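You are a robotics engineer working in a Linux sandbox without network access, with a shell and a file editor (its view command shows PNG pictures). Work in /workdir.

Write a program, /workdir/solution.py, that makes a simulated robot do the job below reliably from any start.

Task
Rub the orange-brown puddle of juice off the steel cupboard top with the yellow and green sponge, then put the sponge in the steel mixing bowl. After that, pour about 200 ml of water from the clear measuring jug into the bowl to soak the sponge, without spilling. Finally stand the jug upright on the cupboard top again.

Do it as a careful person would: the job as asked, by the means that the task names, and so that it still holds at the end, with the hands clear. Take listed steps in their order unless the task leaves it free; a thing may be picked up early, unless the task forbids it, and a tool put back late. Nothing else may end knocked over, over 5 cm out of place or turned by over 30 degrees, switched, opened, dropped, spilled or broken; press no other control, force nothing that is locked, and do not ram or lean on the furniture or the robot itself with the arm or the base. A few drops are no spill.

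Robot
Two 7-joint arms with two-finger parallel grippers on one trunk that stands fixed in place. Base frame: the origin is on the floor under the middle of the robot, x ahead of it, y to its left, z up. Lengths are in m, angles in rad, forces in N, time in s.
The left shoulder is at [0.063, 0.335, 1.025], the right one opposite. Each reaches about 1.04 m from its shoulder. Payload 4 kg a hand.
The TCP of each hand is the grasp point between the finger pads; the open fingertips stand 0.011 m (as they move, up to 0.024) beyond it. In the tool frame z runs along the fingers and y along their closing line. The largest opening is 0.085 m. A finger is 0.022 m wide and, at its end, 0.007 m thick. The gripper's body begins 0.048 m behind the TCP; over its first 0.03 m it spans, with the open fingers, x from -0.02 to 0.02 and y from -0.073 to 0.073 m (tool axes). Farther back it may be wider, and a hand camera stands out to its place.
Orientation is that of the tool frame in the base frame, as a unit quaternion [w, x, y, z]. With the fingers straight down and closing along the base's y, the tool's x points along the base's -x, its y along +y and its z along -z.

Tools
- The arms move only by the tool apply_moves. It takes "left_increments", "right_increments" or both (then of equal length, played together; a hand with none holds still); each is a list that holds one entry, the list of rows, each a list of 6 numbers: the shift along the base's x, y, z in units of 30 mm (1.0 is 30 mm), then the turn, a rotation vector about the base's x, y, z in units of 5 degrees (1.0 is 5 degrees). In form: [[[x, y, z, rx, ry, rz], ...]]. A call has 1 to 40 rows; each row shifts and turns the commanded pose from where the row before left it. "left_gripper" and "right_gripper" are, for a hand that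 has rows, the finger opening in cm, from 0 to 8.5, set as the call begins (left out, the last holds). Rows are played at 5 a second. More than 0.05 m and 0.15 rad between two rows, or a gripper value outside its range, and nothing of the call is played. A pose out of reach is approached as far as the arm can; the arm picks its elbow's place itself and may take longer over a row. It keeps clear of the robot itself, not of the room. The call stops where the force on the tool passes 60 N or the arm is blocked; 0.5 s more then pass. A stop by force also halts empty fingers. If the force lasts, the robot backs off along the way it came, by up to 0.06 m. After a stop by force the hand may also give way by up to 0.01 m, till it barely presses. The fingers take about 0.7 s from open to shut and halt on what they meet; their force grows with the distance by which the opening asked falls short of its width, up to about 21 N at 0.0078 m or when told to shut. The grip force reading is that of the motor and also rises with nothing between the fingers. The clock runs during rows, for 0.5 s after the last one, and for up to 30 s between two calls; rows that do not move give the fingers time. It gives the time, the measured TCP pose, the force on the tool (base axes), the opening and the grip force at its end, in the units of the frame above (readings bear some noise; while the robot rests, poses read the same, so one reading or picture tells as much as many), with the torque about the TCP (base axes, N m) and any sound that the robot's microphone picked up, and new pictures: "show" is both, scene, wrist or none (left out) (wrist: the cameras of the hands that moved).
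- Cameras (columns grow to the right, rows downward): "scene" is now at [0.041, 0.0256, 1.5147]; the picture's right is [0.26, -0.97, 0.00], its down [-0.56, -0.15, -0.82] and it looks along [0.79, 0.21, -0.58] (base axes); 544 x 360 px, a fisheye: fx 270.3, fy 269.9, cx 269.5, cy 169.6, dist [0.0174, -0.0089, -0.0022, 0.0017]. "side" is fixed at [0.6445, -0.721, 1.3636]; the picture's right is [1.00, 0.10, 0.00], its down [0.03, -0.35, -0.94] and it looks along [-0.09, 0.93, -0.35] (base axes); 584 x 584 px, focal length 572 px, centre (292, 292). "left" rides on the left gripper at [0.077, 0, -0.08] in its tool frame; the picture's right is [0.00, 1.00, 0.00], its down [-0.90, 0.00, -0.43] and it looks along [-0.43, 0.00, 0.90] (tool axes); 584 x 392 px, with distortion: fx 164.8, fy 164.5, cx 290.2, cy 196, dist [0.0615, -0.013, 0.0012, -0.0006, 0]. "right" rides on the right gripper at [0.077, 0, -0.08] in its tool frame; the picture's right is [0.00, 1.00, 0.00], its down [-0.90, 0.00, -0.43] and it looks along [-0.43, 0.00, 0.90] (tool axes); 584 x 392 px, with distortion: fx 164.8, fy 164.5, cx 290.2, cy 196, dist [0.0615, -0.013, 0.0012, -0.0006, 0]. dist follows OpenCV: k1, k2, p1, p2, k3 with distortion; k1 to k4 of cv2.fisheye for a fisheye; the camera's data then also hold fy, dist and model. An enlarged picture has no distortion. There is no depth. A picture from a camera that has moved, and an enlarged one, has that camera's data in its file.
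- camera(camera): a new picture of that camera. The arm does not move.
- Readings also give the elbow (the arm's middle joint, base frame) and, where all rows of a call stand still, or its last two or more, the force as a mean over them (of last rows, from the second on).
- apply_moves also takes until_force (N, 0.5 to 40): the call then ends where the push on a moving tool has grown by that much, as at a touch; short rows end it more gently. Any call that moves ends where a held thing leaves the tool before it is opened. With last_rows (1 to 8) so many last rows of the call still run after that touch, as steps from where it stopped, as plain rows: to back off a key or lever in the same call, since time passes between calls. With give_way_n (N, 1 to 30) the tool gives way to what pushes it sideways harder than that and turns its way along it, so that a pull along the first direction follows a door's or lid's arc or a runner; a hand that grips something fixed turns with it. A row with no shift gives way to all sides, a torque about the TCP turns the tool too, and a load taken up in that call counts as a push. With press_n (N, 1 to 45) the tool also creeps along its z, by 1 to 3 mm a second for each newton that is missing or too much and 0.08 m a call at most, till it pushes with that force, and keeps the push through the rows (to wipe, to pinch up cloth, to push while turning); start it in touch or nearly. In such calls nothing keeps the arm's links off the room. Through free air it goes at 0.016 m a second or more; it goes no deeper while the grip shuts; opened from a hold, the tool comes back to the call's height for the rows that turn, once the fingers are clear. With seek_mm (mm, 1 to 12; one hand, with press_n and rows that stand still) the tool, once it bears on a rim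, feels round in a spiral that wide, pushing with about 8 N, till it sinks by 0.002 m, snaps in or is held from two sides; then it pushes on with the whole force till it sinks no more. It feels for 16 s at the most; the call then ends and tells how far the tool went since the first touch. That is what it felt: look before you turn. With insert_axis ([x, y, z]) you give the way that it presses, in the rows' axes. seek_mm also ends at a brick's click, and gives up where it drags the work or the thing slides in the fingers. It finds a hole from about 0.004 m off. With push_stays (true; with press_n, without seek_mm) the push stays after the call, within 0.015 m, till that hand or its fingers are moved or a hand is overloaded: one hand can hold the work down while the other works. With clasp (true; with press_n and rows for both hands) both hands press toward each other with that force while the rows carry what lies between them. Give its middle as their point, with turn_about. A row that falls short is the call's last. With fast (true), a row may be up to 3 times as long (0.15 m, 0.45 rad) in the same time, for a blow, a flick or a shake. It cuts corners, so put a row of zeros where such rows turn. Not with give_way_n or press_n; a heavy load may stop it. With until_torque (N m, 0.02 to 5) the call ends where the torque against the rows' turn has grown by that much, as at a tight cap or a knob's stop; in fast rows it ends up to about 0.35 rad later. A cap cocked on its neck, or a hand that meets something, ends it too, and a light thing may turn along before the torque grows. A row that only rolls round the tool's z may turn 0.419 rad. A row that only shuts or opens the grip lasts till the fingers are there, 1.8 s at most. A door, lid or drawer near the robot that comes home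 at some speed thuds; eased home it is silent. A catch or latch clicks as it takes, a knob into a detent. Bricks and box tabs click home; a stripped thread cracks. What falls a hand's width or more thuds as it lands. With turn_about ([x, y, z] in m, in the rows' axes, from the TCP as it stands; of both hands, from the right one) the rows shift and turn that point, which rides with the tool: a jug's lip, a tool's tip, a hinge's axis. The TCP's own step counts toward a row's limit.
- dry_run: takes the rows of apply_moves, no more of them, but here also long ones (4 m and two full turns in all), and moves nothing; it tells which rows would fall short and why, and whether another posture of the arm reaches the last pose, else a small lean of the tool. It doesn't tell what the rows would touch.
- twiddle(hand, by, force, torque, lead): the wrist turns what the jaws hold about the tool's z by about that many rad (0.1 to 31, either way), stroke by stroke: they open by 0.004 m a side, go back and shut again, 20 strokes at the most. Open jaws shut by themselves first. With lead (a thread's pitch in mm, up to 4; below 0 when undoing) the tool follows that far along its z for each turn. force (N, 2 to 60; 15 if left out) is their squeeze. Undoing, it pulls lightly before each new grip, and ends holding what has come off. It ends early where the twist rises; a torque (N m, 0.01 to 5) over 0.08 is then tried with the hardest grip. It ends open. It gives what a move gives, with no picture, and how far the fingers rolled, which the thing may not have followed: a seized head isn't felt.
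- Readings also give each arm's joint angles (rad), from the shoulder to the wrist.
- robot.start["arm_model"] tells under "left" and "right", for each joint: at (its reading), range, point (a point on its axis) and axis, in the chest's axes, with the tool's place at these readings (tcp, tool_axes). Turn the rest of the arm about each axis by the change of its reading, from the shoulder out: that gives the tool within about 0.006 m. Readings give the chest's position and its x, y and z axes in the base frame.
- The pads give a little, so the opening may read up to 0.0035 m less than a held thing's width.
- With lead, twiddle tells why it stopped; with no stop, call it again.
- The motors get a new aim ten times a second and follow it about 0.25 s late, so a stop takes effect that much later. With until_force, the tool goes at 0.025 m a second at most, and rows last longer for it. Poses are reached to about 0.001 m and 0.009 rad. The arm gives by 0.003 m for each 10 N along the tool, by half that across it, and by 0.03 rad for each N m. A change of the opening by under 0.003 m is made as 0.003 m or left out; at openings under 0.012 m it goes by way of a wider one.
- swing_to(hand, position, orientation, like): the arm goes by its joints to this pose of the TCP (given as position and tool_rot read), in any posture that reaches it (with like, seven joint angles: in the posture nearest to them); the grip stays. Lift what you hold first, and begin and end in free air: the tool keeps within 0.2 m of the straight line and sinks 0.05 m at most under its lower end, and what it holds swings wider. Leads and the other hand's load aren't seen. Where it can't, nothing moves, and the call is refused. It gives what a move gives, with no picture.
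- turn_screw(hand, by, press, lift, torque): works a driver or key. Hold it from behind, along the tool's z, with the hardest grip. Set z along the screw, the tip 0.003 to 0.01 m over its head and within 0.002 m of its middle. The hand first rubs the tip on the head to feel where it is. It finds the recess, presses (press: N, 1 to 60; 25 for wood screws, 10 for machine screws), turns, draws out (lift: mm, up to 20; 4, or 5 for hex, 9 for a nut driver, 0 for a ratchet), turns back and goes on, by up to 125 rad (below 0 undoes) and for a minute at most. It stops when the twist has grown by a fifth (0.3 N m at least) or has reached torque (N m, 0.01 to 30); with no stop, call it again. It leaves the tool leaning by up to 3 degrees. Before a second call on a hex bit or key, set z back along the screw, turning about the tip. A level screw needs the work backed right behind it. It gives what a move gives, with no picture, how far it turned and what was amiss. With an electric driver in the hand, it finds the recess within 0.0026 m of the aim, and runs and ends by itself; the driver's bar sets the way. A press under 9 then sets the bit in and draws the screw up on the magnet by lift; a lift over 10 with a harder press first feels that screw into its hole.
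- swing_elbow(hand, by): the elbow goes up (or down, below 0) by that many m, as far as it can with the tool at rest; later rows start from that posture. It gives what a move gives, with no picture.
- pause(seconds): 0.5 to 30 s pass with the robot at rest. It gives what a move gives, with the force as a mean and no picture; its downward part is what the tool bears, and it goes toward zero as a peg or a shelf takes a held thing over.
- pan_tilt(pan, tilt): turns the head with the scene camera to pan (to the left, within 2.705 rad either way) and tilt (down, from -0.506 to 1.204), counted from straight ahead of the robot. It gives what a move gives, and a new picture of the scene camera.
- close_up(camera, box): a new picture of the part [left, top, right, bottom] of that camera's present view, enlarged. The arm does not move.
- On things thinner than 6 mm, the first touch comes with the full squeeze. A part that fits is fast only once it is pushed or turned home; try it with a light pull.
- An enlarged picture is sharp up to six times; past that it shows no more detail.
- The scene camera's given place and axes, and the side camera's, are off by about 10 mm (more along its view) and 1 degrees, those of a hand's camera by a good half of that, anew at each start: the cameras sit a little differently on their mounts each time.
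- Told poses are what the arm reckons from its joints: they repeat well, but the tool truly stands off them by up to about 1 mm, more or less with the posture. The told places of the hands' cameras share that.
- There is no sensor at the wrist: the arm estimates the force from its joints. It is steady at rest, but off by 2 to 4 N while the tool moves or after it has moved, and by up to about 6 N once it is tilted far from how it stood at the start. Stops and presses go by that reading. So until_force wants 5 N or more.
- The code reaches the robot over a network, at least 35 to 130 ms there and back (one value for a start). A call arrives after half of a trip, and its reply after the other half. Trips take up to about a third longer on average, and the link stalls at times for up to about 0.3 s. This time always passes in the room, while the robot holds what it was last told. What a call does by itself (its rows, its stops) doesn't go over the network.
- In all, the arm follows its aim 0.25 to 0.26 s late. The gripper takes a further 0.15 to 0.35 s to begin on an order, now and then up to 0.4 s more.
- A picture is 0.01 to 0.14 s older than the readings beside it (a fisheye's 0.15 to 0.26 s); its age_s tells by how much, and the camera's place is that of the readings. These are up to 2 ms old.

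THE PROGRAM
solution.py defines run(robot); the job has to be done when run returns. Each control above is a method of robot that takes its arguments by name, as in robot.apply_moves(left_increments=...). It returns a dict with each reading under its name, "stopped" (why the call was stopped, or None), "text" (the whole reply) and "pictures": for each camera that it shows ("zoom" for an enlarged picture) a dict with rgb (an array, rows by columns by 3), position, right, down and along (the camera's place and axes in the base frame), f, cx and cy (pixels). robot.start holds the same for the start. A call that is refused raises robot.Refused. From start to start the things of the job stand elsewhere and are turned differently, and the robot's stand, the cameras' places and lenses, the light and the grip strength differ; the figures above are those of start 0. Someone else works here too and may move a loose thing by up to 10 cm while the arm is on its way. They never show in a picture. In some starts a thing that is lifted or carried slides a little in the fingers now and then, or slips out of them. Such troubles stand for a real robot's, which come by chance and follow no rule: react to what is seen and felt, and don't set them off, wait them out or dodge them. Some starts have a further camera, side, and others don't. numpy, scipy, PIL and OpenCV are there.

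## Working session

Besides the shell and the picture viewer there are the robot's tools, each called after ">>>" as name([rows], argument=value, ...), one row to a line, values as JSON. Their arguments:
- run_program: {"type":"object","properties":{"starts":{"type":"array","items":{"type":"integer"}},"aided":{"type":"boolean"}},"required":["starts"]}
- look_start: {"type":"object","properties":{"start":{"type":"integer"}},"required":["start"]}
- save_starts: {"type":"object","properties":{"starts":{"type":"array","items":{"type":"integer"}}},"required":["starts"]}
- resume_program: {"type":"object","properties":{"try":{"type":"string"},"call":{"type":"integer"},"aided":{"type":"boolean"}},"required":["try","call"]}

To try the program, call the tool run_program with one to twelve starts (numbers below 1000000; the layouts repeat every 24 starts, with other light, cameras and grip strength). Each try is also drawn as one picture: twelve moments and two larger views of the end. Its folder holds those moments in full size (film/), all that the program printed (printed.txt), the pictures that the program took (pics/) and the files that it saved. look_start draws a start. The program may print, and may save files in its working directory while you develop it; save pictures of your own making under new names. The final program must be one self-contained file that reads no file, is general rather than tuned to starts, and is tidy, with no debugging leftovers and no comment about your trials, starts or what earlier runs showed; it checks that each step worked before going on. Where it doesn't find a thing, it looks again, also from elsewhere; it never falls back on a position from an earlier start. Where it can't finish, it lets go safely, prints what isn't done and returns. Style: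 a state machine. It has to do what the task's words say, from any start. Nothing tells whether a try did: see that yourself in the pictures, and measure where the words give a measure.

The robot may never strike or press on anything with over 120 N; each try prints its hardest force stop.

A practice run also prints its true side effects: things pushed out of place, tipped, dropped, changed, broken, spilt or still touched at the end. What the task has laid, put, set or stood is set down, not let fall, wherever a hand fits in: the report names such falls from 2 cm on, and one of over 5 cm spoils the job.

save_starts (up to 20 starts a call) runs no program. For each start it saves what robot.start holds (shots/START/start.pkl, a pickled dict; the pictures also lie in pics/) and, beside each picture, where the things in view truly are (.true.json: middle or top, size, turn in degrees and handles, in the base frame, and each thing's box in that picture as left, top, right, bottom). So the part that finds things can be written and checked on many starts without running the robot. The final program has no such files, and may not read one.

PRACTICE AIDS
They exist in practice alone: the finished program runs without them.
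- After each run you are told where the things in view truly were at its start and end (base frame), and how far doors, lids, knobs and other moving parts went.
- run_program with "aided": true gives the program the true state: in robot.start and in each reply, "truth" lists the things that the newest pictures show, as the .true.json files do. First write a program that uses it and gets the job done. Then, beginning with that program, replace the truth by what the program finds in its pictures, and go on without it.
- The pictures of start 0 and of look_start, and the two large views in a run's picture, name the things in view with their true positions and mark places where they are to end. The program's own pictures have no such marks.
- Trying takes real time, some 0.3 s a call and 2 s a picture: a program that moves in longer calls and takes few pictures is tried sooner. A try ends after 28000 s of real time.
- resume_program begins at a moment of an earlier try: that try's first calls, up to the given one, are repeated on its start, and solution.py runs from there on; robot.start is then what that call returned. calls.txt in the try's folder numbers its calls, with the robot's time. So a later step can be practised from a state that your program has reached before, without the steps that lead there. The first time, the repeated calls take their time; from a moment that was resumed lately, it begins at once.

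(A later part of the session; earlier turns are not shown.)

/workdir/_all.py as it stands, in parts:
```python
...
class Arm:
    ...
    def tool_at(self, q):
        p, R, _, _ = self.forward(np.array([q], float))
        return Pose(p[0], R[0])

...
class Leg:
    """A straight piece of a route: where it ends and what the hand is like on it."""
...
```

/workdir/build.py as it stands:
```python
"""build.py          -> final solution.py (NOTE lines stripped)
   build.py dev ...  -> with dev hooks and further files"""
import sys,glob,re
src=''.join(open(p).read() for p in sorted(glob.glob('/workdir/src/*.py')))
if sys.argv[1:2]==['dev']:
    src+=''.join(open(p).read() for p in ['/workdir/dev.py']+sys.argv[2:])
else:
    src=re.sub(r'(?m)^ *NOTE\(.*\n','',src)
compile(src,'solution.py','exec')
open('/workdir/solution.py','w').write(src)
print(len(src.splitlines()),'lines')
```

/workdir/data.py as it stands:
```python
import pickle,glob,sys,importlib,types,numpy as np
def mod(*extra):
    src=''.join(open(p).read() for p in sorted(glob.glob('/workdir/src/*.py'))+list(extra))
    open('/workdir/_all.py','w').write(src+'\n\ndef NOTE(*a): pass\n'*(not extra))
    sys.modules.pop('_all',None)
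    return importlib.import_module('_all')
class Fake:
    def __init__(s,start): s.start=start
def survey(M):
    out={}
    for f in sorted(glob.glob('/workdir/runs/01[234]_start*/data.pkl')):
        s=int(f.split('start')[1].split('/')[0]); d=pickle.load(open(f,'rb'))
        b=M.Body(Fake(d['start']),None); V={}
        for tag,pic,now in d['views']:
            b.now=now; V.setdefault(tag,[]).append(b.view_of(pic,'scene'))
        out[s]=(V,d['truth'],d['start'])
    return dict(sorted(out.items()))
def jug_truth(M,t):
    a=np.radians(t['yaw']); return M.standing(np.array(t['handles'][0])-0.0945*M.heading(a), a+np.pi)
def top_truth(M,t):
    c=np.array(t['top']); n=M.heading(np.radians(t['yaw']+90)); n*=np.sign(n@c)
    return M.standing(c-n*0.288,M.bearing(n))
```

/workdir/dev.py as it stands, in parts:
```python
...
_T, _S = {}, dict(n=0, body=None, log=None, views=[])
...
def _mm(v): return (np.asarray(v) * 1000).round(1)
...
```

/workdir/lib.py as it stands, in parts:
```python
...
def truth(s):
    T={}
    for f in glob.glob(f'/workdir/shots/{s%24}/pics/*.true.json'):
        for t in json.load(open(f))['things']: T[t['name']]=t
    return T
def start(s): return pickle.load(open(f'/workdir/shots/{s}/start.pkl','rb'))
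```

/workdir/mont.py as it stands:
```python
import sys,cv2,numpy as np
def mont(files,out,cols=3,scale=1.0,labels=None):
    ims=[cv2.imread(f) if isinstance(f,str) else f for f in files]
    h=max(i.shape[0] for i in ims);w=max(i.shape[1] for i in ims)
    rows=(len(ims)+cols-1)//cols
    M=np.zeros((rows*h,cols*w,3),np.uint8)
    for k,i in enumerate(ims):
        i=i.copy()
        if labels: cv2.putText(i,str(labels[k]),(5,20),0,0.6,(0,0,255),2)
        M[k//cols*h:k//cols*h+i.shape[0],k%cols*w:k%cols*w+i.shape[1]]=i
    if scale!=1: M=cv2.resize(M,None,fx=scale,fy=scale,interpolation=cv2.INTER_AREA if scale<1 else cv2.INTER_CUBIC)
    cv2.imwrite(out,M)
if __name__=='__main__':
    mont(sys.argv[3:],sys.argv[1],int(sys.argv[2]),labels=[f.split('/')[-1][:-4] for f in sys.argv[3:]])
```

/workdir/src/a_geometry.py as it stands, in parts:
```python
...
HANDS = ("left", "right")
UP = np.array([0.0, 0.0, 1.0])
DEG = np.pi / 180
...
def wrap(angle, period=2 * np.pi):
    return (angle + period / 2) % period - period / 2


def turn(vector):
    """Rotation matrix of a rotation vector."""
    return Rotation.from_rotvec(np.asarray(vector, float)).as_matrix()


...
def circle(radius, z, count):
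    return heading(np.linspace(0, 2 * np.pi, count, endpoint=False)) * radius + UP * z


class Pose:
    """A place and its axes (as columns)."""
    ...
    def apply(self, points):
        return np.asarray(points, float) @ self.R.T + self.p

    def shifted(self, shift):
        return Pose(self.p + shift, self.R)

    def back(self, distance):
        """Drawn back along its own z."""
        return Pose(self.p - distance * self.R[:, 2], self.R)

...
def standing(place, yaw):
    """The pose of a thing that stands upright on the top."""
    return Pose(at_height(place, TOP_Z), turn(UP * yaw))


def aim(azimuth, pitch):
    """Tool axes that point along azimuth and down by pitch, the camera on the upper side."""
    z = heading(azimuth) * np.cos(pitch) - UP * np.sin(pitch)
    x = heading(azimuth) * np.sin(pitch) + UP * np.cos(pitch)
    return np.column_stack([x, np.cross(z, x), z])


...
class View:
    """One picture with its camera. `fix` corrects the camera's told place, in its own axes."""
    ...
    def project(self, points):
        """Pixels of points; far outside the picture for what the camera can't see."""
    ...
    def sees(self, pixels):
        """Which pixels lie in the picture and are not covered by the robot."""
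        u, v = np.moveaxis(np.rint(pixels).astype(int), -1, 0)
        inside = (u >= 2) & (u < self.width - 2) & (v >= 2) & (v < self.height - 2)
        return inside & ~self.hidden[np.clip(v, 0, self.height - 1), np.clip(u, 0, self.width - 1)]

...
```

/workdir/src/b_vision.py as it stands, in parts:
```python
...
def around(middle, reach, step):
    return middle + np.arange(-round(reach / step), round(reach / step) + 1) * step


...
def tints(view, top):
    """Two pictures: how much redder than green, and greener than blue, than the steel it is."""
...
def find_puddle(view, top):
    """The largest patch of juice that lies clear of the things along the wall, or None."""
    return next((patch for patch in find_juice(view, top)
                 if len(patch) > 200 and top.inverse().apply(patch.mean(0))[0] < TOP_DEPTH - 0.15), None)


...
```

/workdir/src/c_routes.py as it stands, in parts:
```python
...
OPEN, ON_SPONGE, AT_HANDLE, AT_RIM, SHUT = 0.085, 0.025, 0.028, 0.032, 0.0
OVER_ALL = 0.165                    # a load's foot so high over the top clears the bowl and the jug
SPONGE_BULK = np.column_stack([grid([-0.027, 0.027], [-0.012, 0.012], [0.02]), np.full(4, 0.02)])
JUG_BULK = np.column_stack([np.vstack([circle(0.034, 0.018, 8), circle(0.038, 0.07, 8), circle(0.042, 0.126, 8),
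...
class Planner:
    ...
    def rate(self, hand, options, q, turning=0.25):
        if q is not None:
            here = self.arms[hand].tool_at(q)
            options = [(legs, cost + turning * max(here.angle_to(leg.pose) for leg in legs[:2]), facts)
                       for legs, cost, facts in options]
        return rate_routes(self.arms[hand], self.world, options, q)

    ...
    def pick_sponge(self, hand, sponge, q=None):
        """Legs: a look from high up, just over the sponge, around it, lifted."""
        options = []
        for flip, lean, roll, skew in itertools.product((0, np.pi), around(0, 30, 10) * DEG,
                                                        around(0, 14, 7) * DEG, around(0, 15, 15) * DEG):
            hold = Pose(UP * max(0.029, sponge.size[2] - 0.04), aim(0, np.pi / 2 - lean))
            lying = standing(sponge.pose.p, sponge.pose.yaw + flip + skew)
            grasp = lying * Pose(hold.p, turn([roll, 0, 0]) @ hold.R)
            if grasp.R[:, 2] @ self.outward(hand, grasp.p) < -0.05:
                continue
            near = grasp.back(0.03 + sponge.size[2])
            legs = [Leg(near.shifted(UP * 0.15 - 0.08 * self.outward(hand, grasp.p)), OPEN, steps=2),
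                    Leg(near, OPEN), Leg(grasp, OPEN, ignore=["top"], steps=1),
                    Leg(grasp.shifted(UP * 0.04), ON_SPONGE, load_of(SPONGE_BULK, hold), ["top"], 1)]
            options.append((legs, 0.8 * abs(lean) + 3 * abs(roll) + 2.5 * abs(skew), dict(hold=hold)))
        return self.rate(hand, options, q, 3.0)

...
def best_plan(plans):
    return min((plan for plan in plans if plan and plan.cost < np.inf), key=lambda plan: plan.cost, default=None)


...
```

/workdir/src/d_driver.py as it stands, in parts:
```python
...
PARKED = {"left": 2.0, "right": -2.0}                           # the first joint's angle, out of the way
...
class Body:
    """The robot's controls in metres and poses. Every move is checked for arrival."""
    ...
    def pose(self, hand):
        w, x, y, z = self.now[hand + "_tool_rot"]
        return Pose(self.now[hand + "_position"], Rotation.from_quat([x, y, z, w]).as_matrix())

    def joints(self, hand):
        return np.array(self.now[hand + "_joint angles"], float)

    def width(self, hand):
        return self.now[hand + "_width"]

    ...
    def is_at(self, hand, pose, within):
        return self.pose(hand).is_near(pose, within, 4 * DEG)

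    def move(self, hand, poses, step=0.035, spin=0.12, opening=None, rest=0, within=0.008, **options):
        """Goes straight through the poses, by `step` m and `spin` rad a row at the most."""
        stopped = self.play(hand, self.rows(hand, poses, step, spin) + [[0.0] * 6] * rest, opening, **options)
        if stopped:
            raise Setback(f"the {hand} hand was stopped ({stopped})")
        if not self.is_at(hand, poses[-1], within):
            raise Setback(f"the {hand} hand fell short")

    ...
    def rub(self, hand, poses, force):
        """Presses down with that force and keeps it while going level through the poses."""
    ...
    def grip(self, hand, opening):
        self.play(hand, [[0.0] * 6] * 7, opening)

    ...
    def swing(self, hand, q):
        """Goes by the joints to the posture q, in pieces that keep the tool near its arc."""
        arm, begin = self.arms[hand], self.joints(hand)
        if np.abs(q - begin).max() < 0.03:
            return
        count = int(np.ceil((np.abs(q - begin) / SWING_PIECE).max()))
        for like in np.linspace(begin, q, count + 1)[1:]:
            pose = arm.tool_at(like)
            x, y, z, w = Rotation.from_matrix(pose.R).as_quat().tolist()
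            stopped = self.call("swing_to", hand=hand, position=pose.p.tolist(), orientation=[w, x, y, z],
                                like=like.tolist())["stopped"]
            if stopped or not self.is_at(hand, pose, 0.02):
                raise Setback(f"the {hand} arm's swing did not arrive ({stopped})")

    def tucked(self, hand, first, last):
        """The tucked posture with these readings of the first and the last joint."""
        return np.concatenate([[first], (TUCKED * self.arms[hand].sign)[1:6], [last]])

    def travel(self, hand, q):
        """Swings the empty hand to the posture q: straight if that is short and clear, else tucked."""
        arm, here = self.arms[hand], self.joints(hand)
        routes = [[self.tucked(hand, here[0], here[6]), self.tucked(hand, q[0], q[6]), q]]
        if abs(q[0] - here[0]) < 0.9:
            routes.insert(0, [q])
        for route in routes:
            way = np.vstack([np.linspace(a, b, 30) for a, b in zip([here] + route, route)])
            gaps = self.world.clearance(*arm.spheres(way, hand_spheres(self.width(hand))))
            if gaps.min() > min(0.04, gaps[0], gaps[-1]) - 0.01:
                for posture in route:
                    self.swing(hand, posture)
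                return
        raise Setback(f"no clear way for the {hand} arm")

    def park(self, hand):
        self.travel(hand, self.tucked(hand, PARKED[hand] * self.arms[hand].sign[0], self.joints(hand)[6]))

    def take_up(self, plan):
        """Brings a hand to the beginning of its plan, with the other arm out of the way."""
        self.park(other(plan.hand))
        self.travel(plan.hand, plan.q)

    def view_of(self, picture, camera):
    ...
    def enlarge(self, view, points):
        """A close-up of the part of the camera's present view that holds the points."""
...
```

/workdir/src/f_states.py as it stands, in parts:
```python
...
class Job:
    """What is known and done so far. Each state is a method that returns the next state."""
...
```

```bash
cd /workdir && cat runs/015_start10/log.txt | cut -c1-230
```

```text
== look_around  t=0 call=0
   #1 2.9 swing l n=None  p=[0.212 0.048 1.235] w=0.0851 F=[-2.  0. -1.] q=[ 1.04  0.05 -0.04  1.2   0.    1.89  2.63] 
   #2 6.3 swing l n=None  p=[0.38  0.313 1.236] w=0.0851 F=[ 0. -2. -1.] q=[ 0.04  0.05 -0.02  1.19  0.    1.9   2.64] 
   #3 9.6 swing l n=None  p=[0.24  0.594 1.234] w=0.0851 F=[ 2. -1. -1.] q=[-0.92  0.04  0.06  1.21 -0.    1.88  2.64] 
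   #4 12.9 swing l n=None  p=[-0.073  0.622  1.235] w=0.0851 F=[ 2.  2. -1.] q=[-1.86  0.04  0.16  1.2  -0.01  1.89  2.65] 
   #5 13.7 swing l n=None  p=[-0.072  0.622  1.235] w=0.0851 F=[ 2.  2. -0.] q=[-1.85  0.04  0.16  1.2  -0.01  1.89  2.65] 
   #6 15.2 swing r n=None  p=[ 0.309 -0.13   1.236] w=0.0851 F=[ 0. -1.  2.] q=[ 0.64  0.05 -0.04  1.2   0.    1.89  2.44] 
   #7 18.3 swing r n=None  p=[ 0.372 -0.398  1.236] w=0.0851 F=[ 2. -1. -0.] q=[-0.07  0.05  0.16  1.2  -0.01  1.9   2.46] 
   #8 21.6 swing r n=None  p=[ 0.204 -0.615  1.234] w=0.0851 F=[2. 0. 0.] q=[-1.02  0.05  0.09  1.2  -0.01  1.89  2.45] 
   #9 24.7 swing r n=None  p=[-0.073 -0.621  1.235] w=0.0851 F=[ 1. -0.  1.] q=[-1.92  0.04  0.09  1.2  -0.01  1.89  2.45] 
   #10 25.5 swing r n=None  p=[-0.072 -0.621  1.235] w=0.0851 F=[ 1. -1.  2.] q=[-1.92  0.04  0.09  1.21 -0.    1.89  2.45] 
   #11 picture pan_tilt 
   #12 28.0 swing l n=None  p=[-0.072  0.622  1.235] w=0.0851 F=[-0.  2.  0.] q=[-1.85  0.04  0.16  1.2  -0.01  1.89  2.66] 
   #13 28.9 swing r n=None  p=[-0.072 -0.621  1.235] w=0.0851 F=[ 1. -1.  1.] q=[-1.92  0.04  0.09  1.21 -0.    1.89  2.46] 
   #14 picture pan_tilt 
== measure_puddle  t=30 call=14
   #15 31.1 swing r n=None  p=[-0.072 -0.621  1.235] w=0.0851 F=[ 1. -2.  1.] q=[-1.92  0.04  0.09  1.21 -0.    1.89  2.47] 
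   #16 32.3 swing l n=None  p=[-0.028  0.638  1.235] w=0.0851 F=[-2. -2.  0.] q=[-1.76  0.05  0.1   1.2  -0.    1.89  2.66] 
   #17 36.6 swing l n=None  p=[0.32  0.516 1.235] w=0.0851 F=[-2.  1. -1.] q=[-0.59  0.05  0.03  1.2   0.    1.89  1.41] 
   #18 41.0 swing l n=None  p=[0.322 0.146 1.235] w=0.0851 F=[ 1.  3. -1.] q=[ 0.54  0.05 -0.08  1.2   0.    1.89  0.18] 
   #19 43.1 swing l n=None  p=[0.473 0.041 1.14 ] w=0.0851 F=[ 0.  0. -2.] q=[ 0.6   0.48 -0.02  0.93  0.01  1.74  0.18] 
   #20 picture camera left
puddle [ 0.556 -0.018  0.9  ] 1089 [ 0.539 -0.024  0.9  ] 1447
== survey  t=43 call=20
   #21 45.3 swing l n=None  p=[0.322 0.149 1.235] w=0.0851 F=[ 1. -1. -1.] q=[ 0.56  0.05 -0.04  1.2   0.    1.89  0.18] 
   #22 48.3 swing l n=None  p=[0.368 0.413 1.234] w=0.0851 F=[ 1.  0. -2.] q=[-0.15  0.04  0.12  1.21 -0.    1.89  0.19] 
   #23 51.6 swing l n=None  p=[0.196 0.619 1.235] w=0.0851 F=[ 2. -2. -1.] q=[-1.04  0.04  0.1   1.2  -0.01  1.89  0.19] 
   #24 54.5 swing l n=None  p=[-0.072  0.621  1.235] w=0.0851 F=[ 0.  0. -1.] q=[-1.91  0.05  0.1   1.2  -0.01  1.89  0.18] 
   #25 55.3 swing l n=None  p=[-0.072  0.621  1.235] w=0.0851 F=[ 0.  0. -2.] q=[-1.91  0.05  0.1   1.2  -0.01  1.89  0.18] 
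   #26 56.3 swing r n=None  p=[-0.072 -0.621  1.235] w=0.0851 F=[-1. -0. -2.] q=[-1.91  0.04  0.09  1.21 -0.    1.89  2.48] 
   #27 picture pan_tilt 
top [0.452 0.027 0.9  ] 0.3 err [-1.9 28.3]
   #28 picture close_up scene
jug scene [ 0.71  -0.122  0.908] yaw 118.2 tilt 0.7 fit 0.66 level 0.0722 (553 ml) wfit 0.79 | err handle [-2.   0.4  8.4] centre [-2.7 -0.1  8.4] yaw 0.2 truetilt 0
bowl scene [0.626 0.422 0.9  ] fit 0.66 seen 1.00 err [ 7. 13.]
== fetch_sponge  t=58 call=28
sponge scene fit 0.92 at [ 0.549 -0.253  0.9  ] yaw -162 size [0.09  0.06  0.032] err [ 1.9 -2.6]
   #29 64.0 swing r n=None  p=[-0.072 -0.621  1.235] w=0.0851 F=[-0.  0. -0.] q=[-1.91  0.04  0.09  1.21 -0.    1.89  2.49] 
   #30 65.1 swing l n=None  p=[-0.045  0.632  1.235] w=0.0851 F=[-1. -0. -0.] q=[-1.85  0.05  0.06  1.2  -0.    1.89  0.19] 
   #31 68.4 swing l n=None  p=[0.253 0.586 1.235] w=0.0851 F=[-0.  1. -2.] q=[-1.04  0.06 -0.13  1.19  0.01  1.89 -0.35] 
   #32 72.0 swing l n=None  p=[0.379 0.313 1.235] w=0.0851 F=[-1.  2. -2.] q=[-0.03  0.05 -0.09  1.2   0.01  1.89 -0.87] 
   #33 75.2 swing l n=None  p=[0.224 0.056 1.234] w=0.0851 F=[ 1.  0. -1.] q=[ 0.93  0.06 -0.1   1.2   0.    1.9  -1.39] 
   #34 77.5 swing l n=None  p=[ 0.473 -0.185  1.135] w=0.0851 F=[-1.  0. -1.] q=[ 1.04  0.65  0.04  0.74  0.26  1.45 -1.37] 
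   #35 picture camera left
sponge left fit 0.94 at [ 0.546 -0.252  0.9  ] yaw -162 size [0.09  0.06  0.032] err [-1.3 -2.1]
   #36 80.6 apply l n=6  p=[ 0.522 -0.244  0.985] w=0.0851 F=[-1. -1.  1.] q=[ 1.02  0.88  0.05  0.78  0.26  1.17 -1.42] 
   #37 picture camera left
sponge left fit 0.95 at [ 0.546 -0.25   0.9  ] yaw -163 size [0.09  0.06  0.032] err [-0.9  0.2]
   #38 82.8 apply l n=2  p=[ 0.522 -0.243  0.986] w=0.0851 F=[-2. -1. -0.] q=[ 1.02  0.87  0.04  0.79  0.26  1.17 -1.39] 
   #39 86.0 apply l n=13 {'until_force': 12} p=[ 0.546 -0.249  0.929] w=0.0851 F=[-2. -2.  2.] q=[ 0.98  0.96  0.01  0.8   0.29  1.07 -1.41] 
   #40 90.1 apply l n=7 {'left_gripper': 0.0} p=[ 0.546 -0.25   0.936] w=0.0200 F=[-2.  0.  5.] q=[ 0.98  0.95  0.    0.8   0.29  1.07 -1.4 ] 
   #41 92.1 apply l n=3  p=[ 0.546 -0.249  0.963] w=0.0087 F=[-0.  1.  1.] q=[ 0.98  0.95  0.01  0.7   0.28  1.18 -1.38] 
== wipe  t=92 call=41
== recover  t=92 call=41
== give_up  t=92 call=41
```

```bash
cd /workdir && cat runs/010_start0/printed.txt | cut -c1-250 | head -14; ls runs/015_start10/film runs/015_start10/pics | tr '\n' ' '
```

```text
puddle [ 0.54080992 -0.06725823  0.9       ]
90.63713836669922 60.37310028076172 26.281410217285156
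swing to [ 0.55 -0.2   1.15] [ 0.34  0.49  0.17  0.88 -0.08  1.78 -2.89]
at t 20.6 p [ 0.7327 -0.1637  0.9289] z [ 0.001  0.002 -1.   ] x [-0.897 -0.442 -0.002] F [0.4, -1.8, -1.1] None T [0.2, -0.17, -0.11] w 0.0851 0.0 q [0.269, 1.117, 0.19, 0.358, -0.175, 1.669, -2.889] el [0.427, -0.2339, 1.2081] {}
grip t 24.4 p [ 0.7326 -0.1635  0.934 ] z [ 0.013  0.005 -1.   ] x [-0.896 -0.444 -0.014] F [0.6, -2.4, 4.9] [0.1, -1.87, 3.54] T [0.37, -0.14, -0.17] w 0.0244 19.7 q [0.272, 1.101, 0.192, 0.377, -0.173, 1.655, -2.883] el [0.4239, -0.234, 1.2141] {}
lift t 25.9 p [ 0.7308 -0.165   0.9638] z [-0.001 -0.002 -1.   ] x [-0.895 -0.446  0.002] F [-0.5, -1.1, -1.4] None T [0.09, -0.23, -0.18] w 0.0235 18.3 q [0.244, 1.206, 0.239, 0.038, -0.234, 1.902, -2.915] el [0.4431, -0.2399, 1.1731] {}
{'name': 'sponge', 'centre': [0.73, -0.165, 0.941], 'corners': [[0.75, -0.119, 0.93], [0.68, -0.154, 0.93], [0.71, -0.212, 0.931], [0.779, -0.177, 0.93]], 'top_z': 0.961}
over t 30.0 p [ 0.5407 -0.1562  0.9375] z [ 0.002  0.002 -1.   ] x [-1.     0.004 -0.002] F [0.4, 0.2, 3.7] [0.34, 0.15, 4.24] T [0.07, -0.11, -0.05] w 0.0241 19.0 q [0.894, 0.717, 0.99, 1.466, -0.611, 1.285, -2.991] el [0.2419, -0.116, 1.338] {}
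press t 32.6 p [ 0.541  -0.1566  0.9336] z [ 0.004  0.004 -1.   ] x [-1.     0.002 -0.004] F [0.0, 0.2, 7.1] [0.04, 0.46, 6.33] T [0.01, -0.13, -0.1] w 0.0244 20.0 q [0.894, 0.721, 0.986, 1.473, -0.616, 1.274, -2.986] el [0.243, -0.1161, 1.3381] {}
{'name': 'sponge', 'centre': [0.54, -0.157, 0.917], 'corners': [[0.58, -0.126, 0.904], [0.499, -0.125, 0.905], [0.5, -0.188, 0.905], [0.58, -0.188, 0.905]], 'top_z': 0.933}
stroke t 36.0 p [0.5409 0.0092 0.931 ] z [-0.004 -0.016 -1.   ] x [-1.     0.002  0.004] F [-0.2, -5.5, 8.8] None T [0.4, -0.11, -0.11] w 0.0244 19.7 q [1.134, 1.25, 1.766, 1.124, -1.339, 1.881, -3.084] el [0.241, 0.0278, 1.151] {}
{'name': 'sponge', 'centre': [0.541, 0.008, 0.916], 'corners': [[0.586, 0.033, 0.909], [0.499, 0.038, 0.903], [0.501, -0.024, 0.905], [0.58, -0.024, 0.906]], 'top_z': 0.933}
stroke t 39.4 p [ 0.5402 -0.1535  0.9307] z [ 0.002  0.022 -1.   ] x [-1.    -0.002 -0.002] F [-1.1, 3.5, 8.6] None T [0.36, -0.35, -0.1] w 0.0244 19.8 q [1.002, 1.272, 1.895, 1.489, -1.304, 1.915, -2.562] el [0.2889, 0.003, 1.1432] {}
{'name': 'sponge', 'centre': [0.54, -0.153, 0.916], 'corners': [[0.579, -0.121, 0.905], [0.5, -0.121, 0.906], [0.495, -0.178, 0.909], [0.581, -0.182, 0.903]], 'top_z': 0.934}
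runs/015_start10/film: 00_0s.png 01_13s.png 02_18s.png 03_27s.png 04_30s.png 05_43s.png 06_48s.png 07_57s.png 08_64s.png 09_78s.png 10_83s.png 11_92s.png  runs/015_start10/pics: 000_left.json 000_left.png 000_right.json 000_right.png 000_scene.json 000_scene.png 000_side.json 000_side.png 015_scene.json 015_scene.png 018_scene.json 018_scene.png 026_left.json 026_left.png 035_scene.json 035_scene.png 036_zoom.json 036_zoom.png 046_left.json 046_left.png 048_left.json 048_left.png 
```

View /workdir/runs/015_start10/film.png

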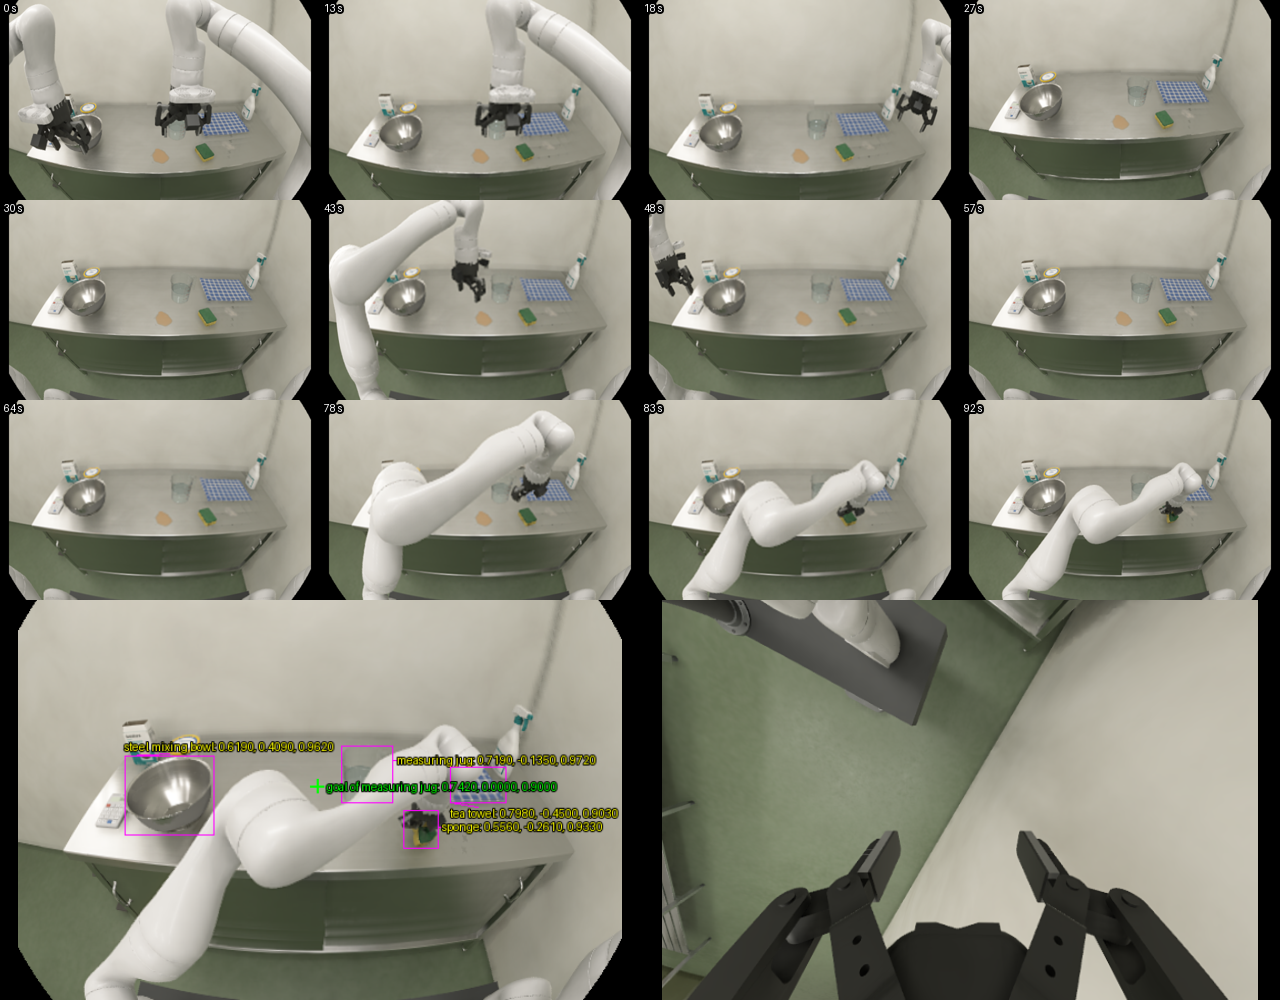

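```bash
cd /workdir && cat > exp/g1.py <<'EOF'

def run(robot):
    job=Job(robot); b=job.body; h='right'; job.hand=h
    for t in robot.start['truth']: _T[t['name']]=t
    side=View(robot.start['pictures']['side'],'side')
    def sp():
        b.enlarge(side,b.pose(h).p+circle(0.07,0.05,8)*[1,1,1]+UP*np.array([-0.1,0]*4)[:,None])
        t=_T['sponge']; return np.array(t['centre'])
    def yaw():
        K=np.array(_T['sponge']['corners'])[:,:2]; (_,_),(a,c),ang=cv2.minAreaRect((K*1000).astype(np.float32))
        return wrap(np.radians(ang+(0 if a>c else 90)),np.pi)
    c0=np.array(_T['sponge']['centre']); y0=yaw()
    b.swing(h,best_plan(job.planner.rate(h,[([Leg(Pose(c0+UP*0.2,aim(y0,80*DEG)),OPEN)],0,{})],None)).q)
    c=c0
    for lean,roll,z,skew in [(0,0,.023,0),(30,0,.029,0),(30,0,.024,0),(20,7,.027,0),(20,0,.024,12),(20,14,.029,0)]:
        hold=Pose(UP*z,turn([roll*DEG,0,0])@aim(0,(90-lean)*DEG)); G=standing(c,yaw()+skew*DEG)*hold
        b.move(h,[G.back(0.06)],opening=OPEN,rest=2); b.move(h,[G],step=0.015); b.grip(h,0); w0=b.width(h); z0=b.pose(h).p[2]
        b.move(h,[G.shifted(UP*0.05)],step=0.015,rest=5); w1=b.width(h); r1=sp()-b.pose(h).p
        G2=standing(c0,y0)*hold
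        b.move(h,[G2.shifted(UP*0.05),G2.shifted(UP*0.01)]); s=G2.R[:,1]*[1,1,0]*0.06
        b.rub(h,[G2.shifted(s),G2.shifted(-s),G2.shifted(s),G2],8); z2=b.pose(h).p[2]; w2=b.width(h); r2=sp()-b.pose(h).p
        b.move(h,[G2.shifted(UP*0.05)],step=0.015,rest=5); w3=b.width(h); r3=sp()-b.pose(h).p
        print(lean,roll,z,skew,'w',_mm([w0,w1,w2,w3]),'z',_mm([z0-.9,z2-.9]),'rel',_mm(r1),_mm(r2),_mm(r3))
        b.move(h,[G2.shifted(UP*0.008)],step=0.015); b.grip(h,OPEN); b.move(h,[G2.back(0.07)]); c=sp()
EOF
python build.py dev exp/g1.py
```

```text
1694 lines
```

>>> run_program(starts=[10], aided=true)

```text
start 10: the program ran to its end; ended at 173 s after 91 calls; force stops 0; side effects: none; picture: runs/016_start10/film.png
truly, at the start (base frame, m): sponge middle [0.547, -0.25, 0.916]; measuring jug middle [0.719, -0.135, 0.972], turned -62.0 degrees; steel mixing bowl middle [0.619, 0.409, 0.962], turned 98.0 degrees; steel cupboard top top [0.742, 0.0, 0.9], turned -90.0 degrees
truly, at the end (base frame, m): sponge middle [0.537, -0.212, 0.916]; measuring jug middle [0.719, -0.135, 0.972], turned -62.0 degrees; steel mixing bowl middle [0.619, 0.409, 0.962], turned 98.0 degrees; steel cupboard top top [0.742, 0.0, 0.9], turned -90.0 degrees; tea towel middle [0.798, -0.45, 0.903], its own corners [[0.684, -0.617, 0.901], [0.689, -0.615, 0.903], [0.688, -0.608, 0.904], [0.688, -0.604, 0.906]], 27% lying open
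truly, parts that move: right steel cupboard sliding door slides from 0 (shut) to 640 (open) mm: 0 at the start, 0 to 0 on the way, 0 at the end
0 0 0.023 0 w [22.8 22.1 22.3 22.1] z [28.1 27.9] rel [  0.1  -0.6 -16.9] [ -0.1  -1.6 -11.9] [ -0.2  -0.4 -17.1]
30 0 0.029 0 w [20.7 20.  20.5 19.6] z [34.3 35.7] rel [  3.9   0.1 -23.8] [  4.3  -0.7 -18.7] [  3.3   0.6 -23.2]
30 0 0.024 0 w [21.6 21.2 21.6 21.2] z [28.7 28.7] rel [  3.3   0.4 -17.3] [  2.9  -0.5 -12.7] [  2.8  -0.1 -16.8]
20 7 0.027 0 w [22.1 20.5 20.7 20.5] z [30.9 30. ] rel [  1.6   3.4 -20.4] [  2.2   1.4 -14. ] [  1.2   2.6 -20.8]
20 0 0.024 12 w [22.8 22.3 22.8 22.3] z [28.2 27.9] rel [  3.5   0.7 -18.1] [  4.1  -0.1 -11.9] [  4.    0.5 -18. ]
20 14 0.029 0 w [20.5  8.   6.9  6.4] z [33.2 42. ] rel [  4.8  12.7 -31.5] [ -3.6  18.8 -25. ] [ -1.2  19.5 -35.1]
```

```bash
cd /workdir && python mont.py v/g1.png 6 $(ls runs/016_start10/pics/*zoom.png | awk 'NR%4==1||NR%4==2') && python -c "
import cv2; i=cv2.imread('v/g1.png'); print(i.shape); cv2.imwrite('v/g1.png',cv2.resize(i,None,fx=1500/i.shape[1],fy=1500/i.shape[1],interpolation=cv2.INTER_AREA))"
```

```text
(1168, 3504, 3)
```

View /workdir/v/g1.png

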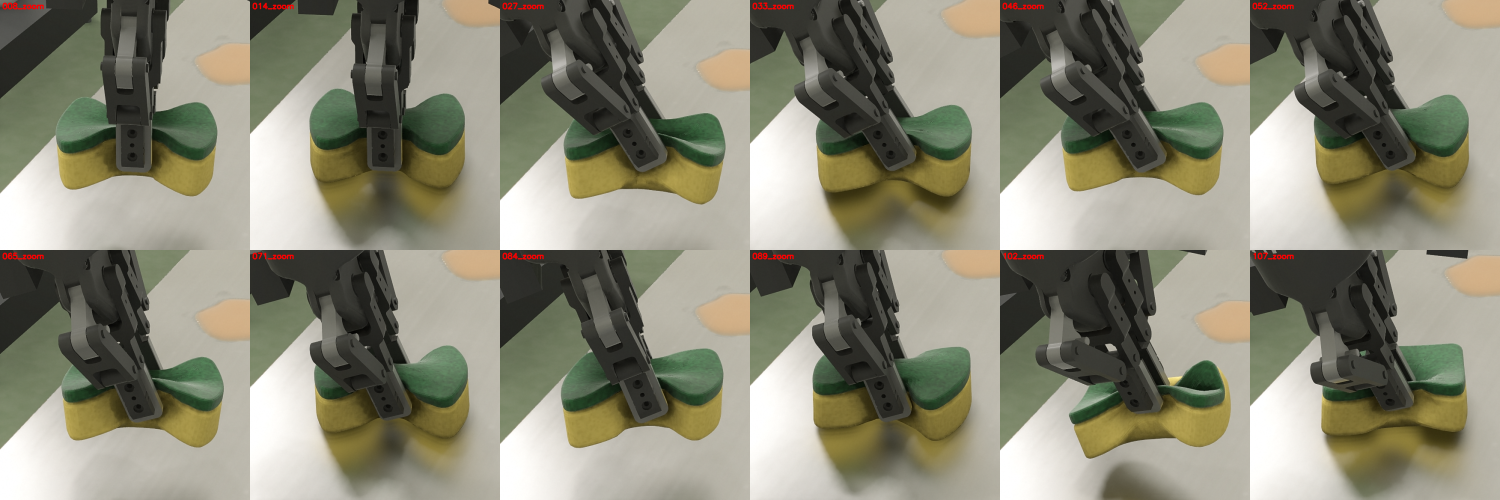

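```bash
cd /workdir && python - <<'EOF'
p='src/c_routes.py'; s=open(p).read()
old=s[s.index('        for flip, lean, roll, skew in'):s.index('            if grasp.R[:, 2] @ self.outward')]
new='''        for flip, lean, roll, skew in itertools.product((0, np.pi), around(0, 30, 10) * DEG,
                                                        around(0, 5, 5) * DEG, around(0, 12, 12) * DEG):
            pinch = UP * max(0.024, sponge.size[2] - 0.035)
            hold = Pose(pinch + UP * SPONGE_BULGE, aim(0, np.pi / 2 - lean))
            lying = standing(sponge.pose.p, sponge.pose.yaw + flip + skew)
            grasp = lying * Pose(pinch, turn([roll, 0, 0]) @ hold.R)
'''
s=s.replace(old,new)
s=s.replace("0.8 * abs(lean) + 3 * abs(roll) + 2.5 * abs(skew)","0.8 * abs(lean) + 6 * abs(roll) + 2.5 * abs(skew)")
s=s.replace('''SPONGE_BULK =''','''SPONGE_BULGE = 0.008                # squeezed, the sponge reaches so much farther from the hand
SPONGE_BULK =''')
open(p,'w').write(s)
p='src/d_driver.py'; s=open(p).read()
s=s.replace('''        if np.abs(q - begin).max() < 0.03:
            return
''','''        if np.abs(q - begin).max() < 0.4 and self.is_at(hand, arm.tool_at(q), 0.015):
            return
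''')
old=s[s.index('    def park(self'):s.index('    def take_up(')]
new='''    def park(self, hand):
        q = self.tucked(hand, PARKED[hand] * self.arms[hand].sign[0], self.joints(hand)[6])
        if np.linalg.norm(self.arms[hand].tool_at(q).p - self.pose(hand).p) > 0.03:
            self.travel(hand, q)

'''
s=s.replace(old,new)
old=s[s.index('        routes = [[self.tucked(hand, here[0]'):s.index('        for route in routes:')]
new='''        first, last = self.tucked(hand, here[0], here[6]), self.tucked(hand, q[0], q[6])
        routes = [[last, q]] if np.abs(first - here).max() < 0.5 else [[first, last, q]]
        if abs(q[0] - here[0]) < 0.9:
            routes.insert(0, [q])
'''
s=s.replace(old,new)
open(p,'w').write(s)
EOF
cat >> data.py <<'EOF'
def views(M,run):
    d=pickle.load(open(f'/workdir/runs/{run}/views.pkl','rb')); b=M.Body(Fake(d['start']),None); out={}
    for v in d['views']:
        b.now=v['now']; b.camera_fix={c:f and M.Pose(*f) for c,f in v['fix'].items()}
        V=b.view_of(v['pic'],v['camera']); V.truth=v['truth']; V.state=v['state']; V.now=v['now']
        V.tool=b.pose(v['camera']) if v['camera'] in M.HANDS else None; out[v['n']]=V
    return out
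def draw(V,pts,col=(255,0,0),im=None,k=1):
    import cv2
    if im is None:
        im=V.rgb.copy(); im[V.hidden]=im[V.hidden]*0.8+np.array([0,0,50])
        im=cv2.resize(im,None,fx=k,fy=k,interpolation=cv2.INTER_CUBIC)
    for u,v in V.project(np.reshape(pts,(-1,3))):
        if abs(u)<5000: cv2.circle(im,(int((u+.5)*k-.5+.5),int((v+.5)*k-.5+.5)),0 if k==1 else 1,col,-1)
    return im
EOF
python - <<'EOF'
import sys; sys.path.insert(0,'/workdir')
import data,cv2,numpy as np,mont
M=data.mod(); V=data.views(M,'015_start10'); top=data.top_truth(M,V[20].truth['steel cupboard top'])
ims=[]
for n in (20,14):
    v=V[n]; p=M.find_puddle(v,top); c=v.project(p.mean(0)).astype(int)
    im=data.draw(v,p[::5],k=6); r=60 if n==20 else 60
    ims.append(im[(c[1]-r)*6:(c[1]+r)*6,(c[0]-r)*6:(c[0]+r)*6,::-1])
    print(np.ptp(p,axis=0))
mont.mont(ims,'/workdir/v/a.png',2)
EOF
```

```text
[0.08  0.076 0.   ]
[0.1   0.078 0.   ]
```

View /workdir/v/a.png

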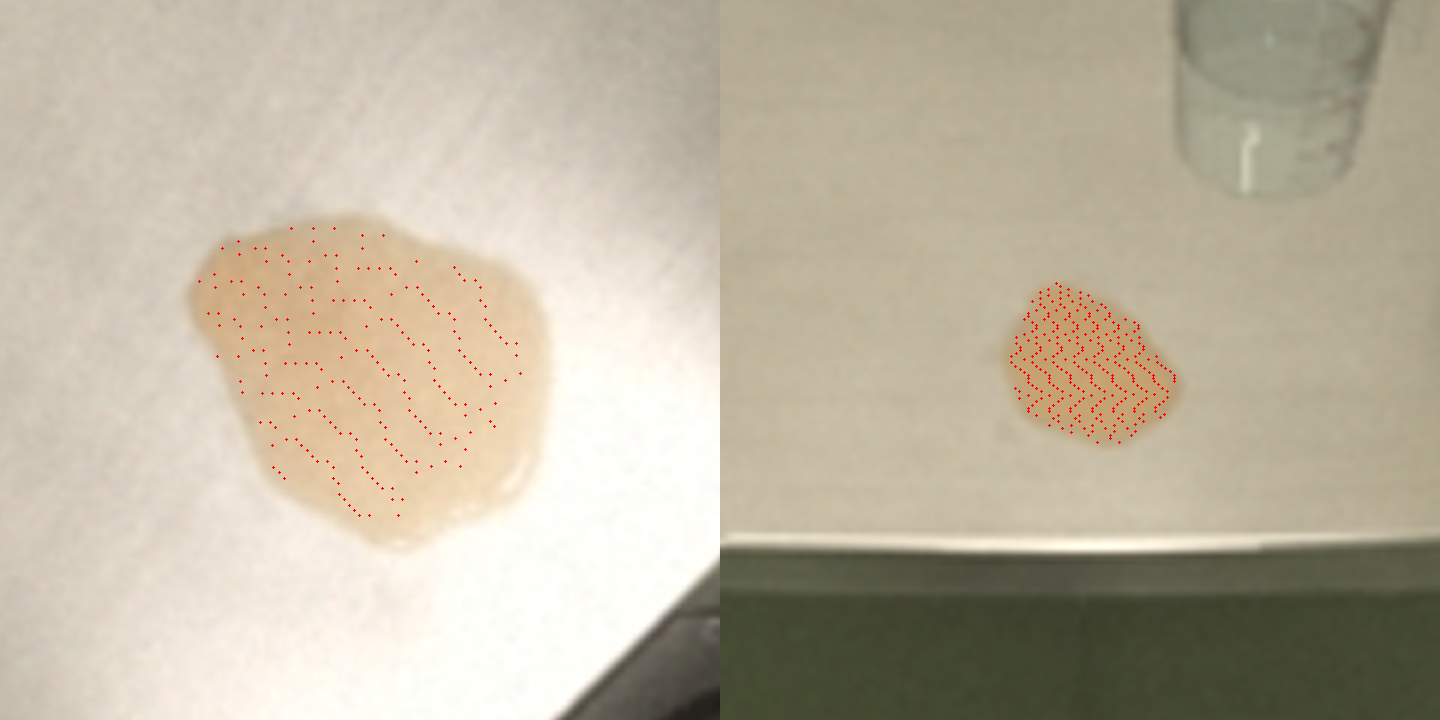

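```bash
cd /workdir && cat > exp/j1.py <<'EOF'
import sys; sys.path.insert(0,'/workdir')
import data,cv2,numpy as np,mont,lib
M=data.mod(); from _all import *
ims=[]
for s in range(24):
    st=lib.start(s); T=lib.truth(s)
    if 'steel cupboard top' not in T: continue
    top=data.top_truth(M,T['steel cupboard top']); b=Body(data.Fake(st),None); P=top.apply([0.098,-0.02,0])
    for h in HANDS:
        v=b.view_of(st['pictures'][h],h); c=v.project(P).astype(int)
        if v.sees(v.project(P+circle(0.06,0,12))).all() and 45<c[0]<540 and 45<c[1]<345:
            red,yel=tints(v,top); r=45; sl=np.s_[c[1]-r:c[1]+r,c[0]-r:c[0]+r]
            a=np.clip(128+(red+yel)[sl]*400,0,255).astype(np.uint8)
            im=np.hstack([v.rgb[sl][...,::-1],cv2.applyColorMap(a,cv2.COLORMAP_JET)]); ims.append(cv2.resize(im,None,fx=1.6,fy=1.6))
print(len(ims)); mont.mont(ims,'/workdir/v/a.png',5)
EOF
python exp/j1.py
```

```text
25
```

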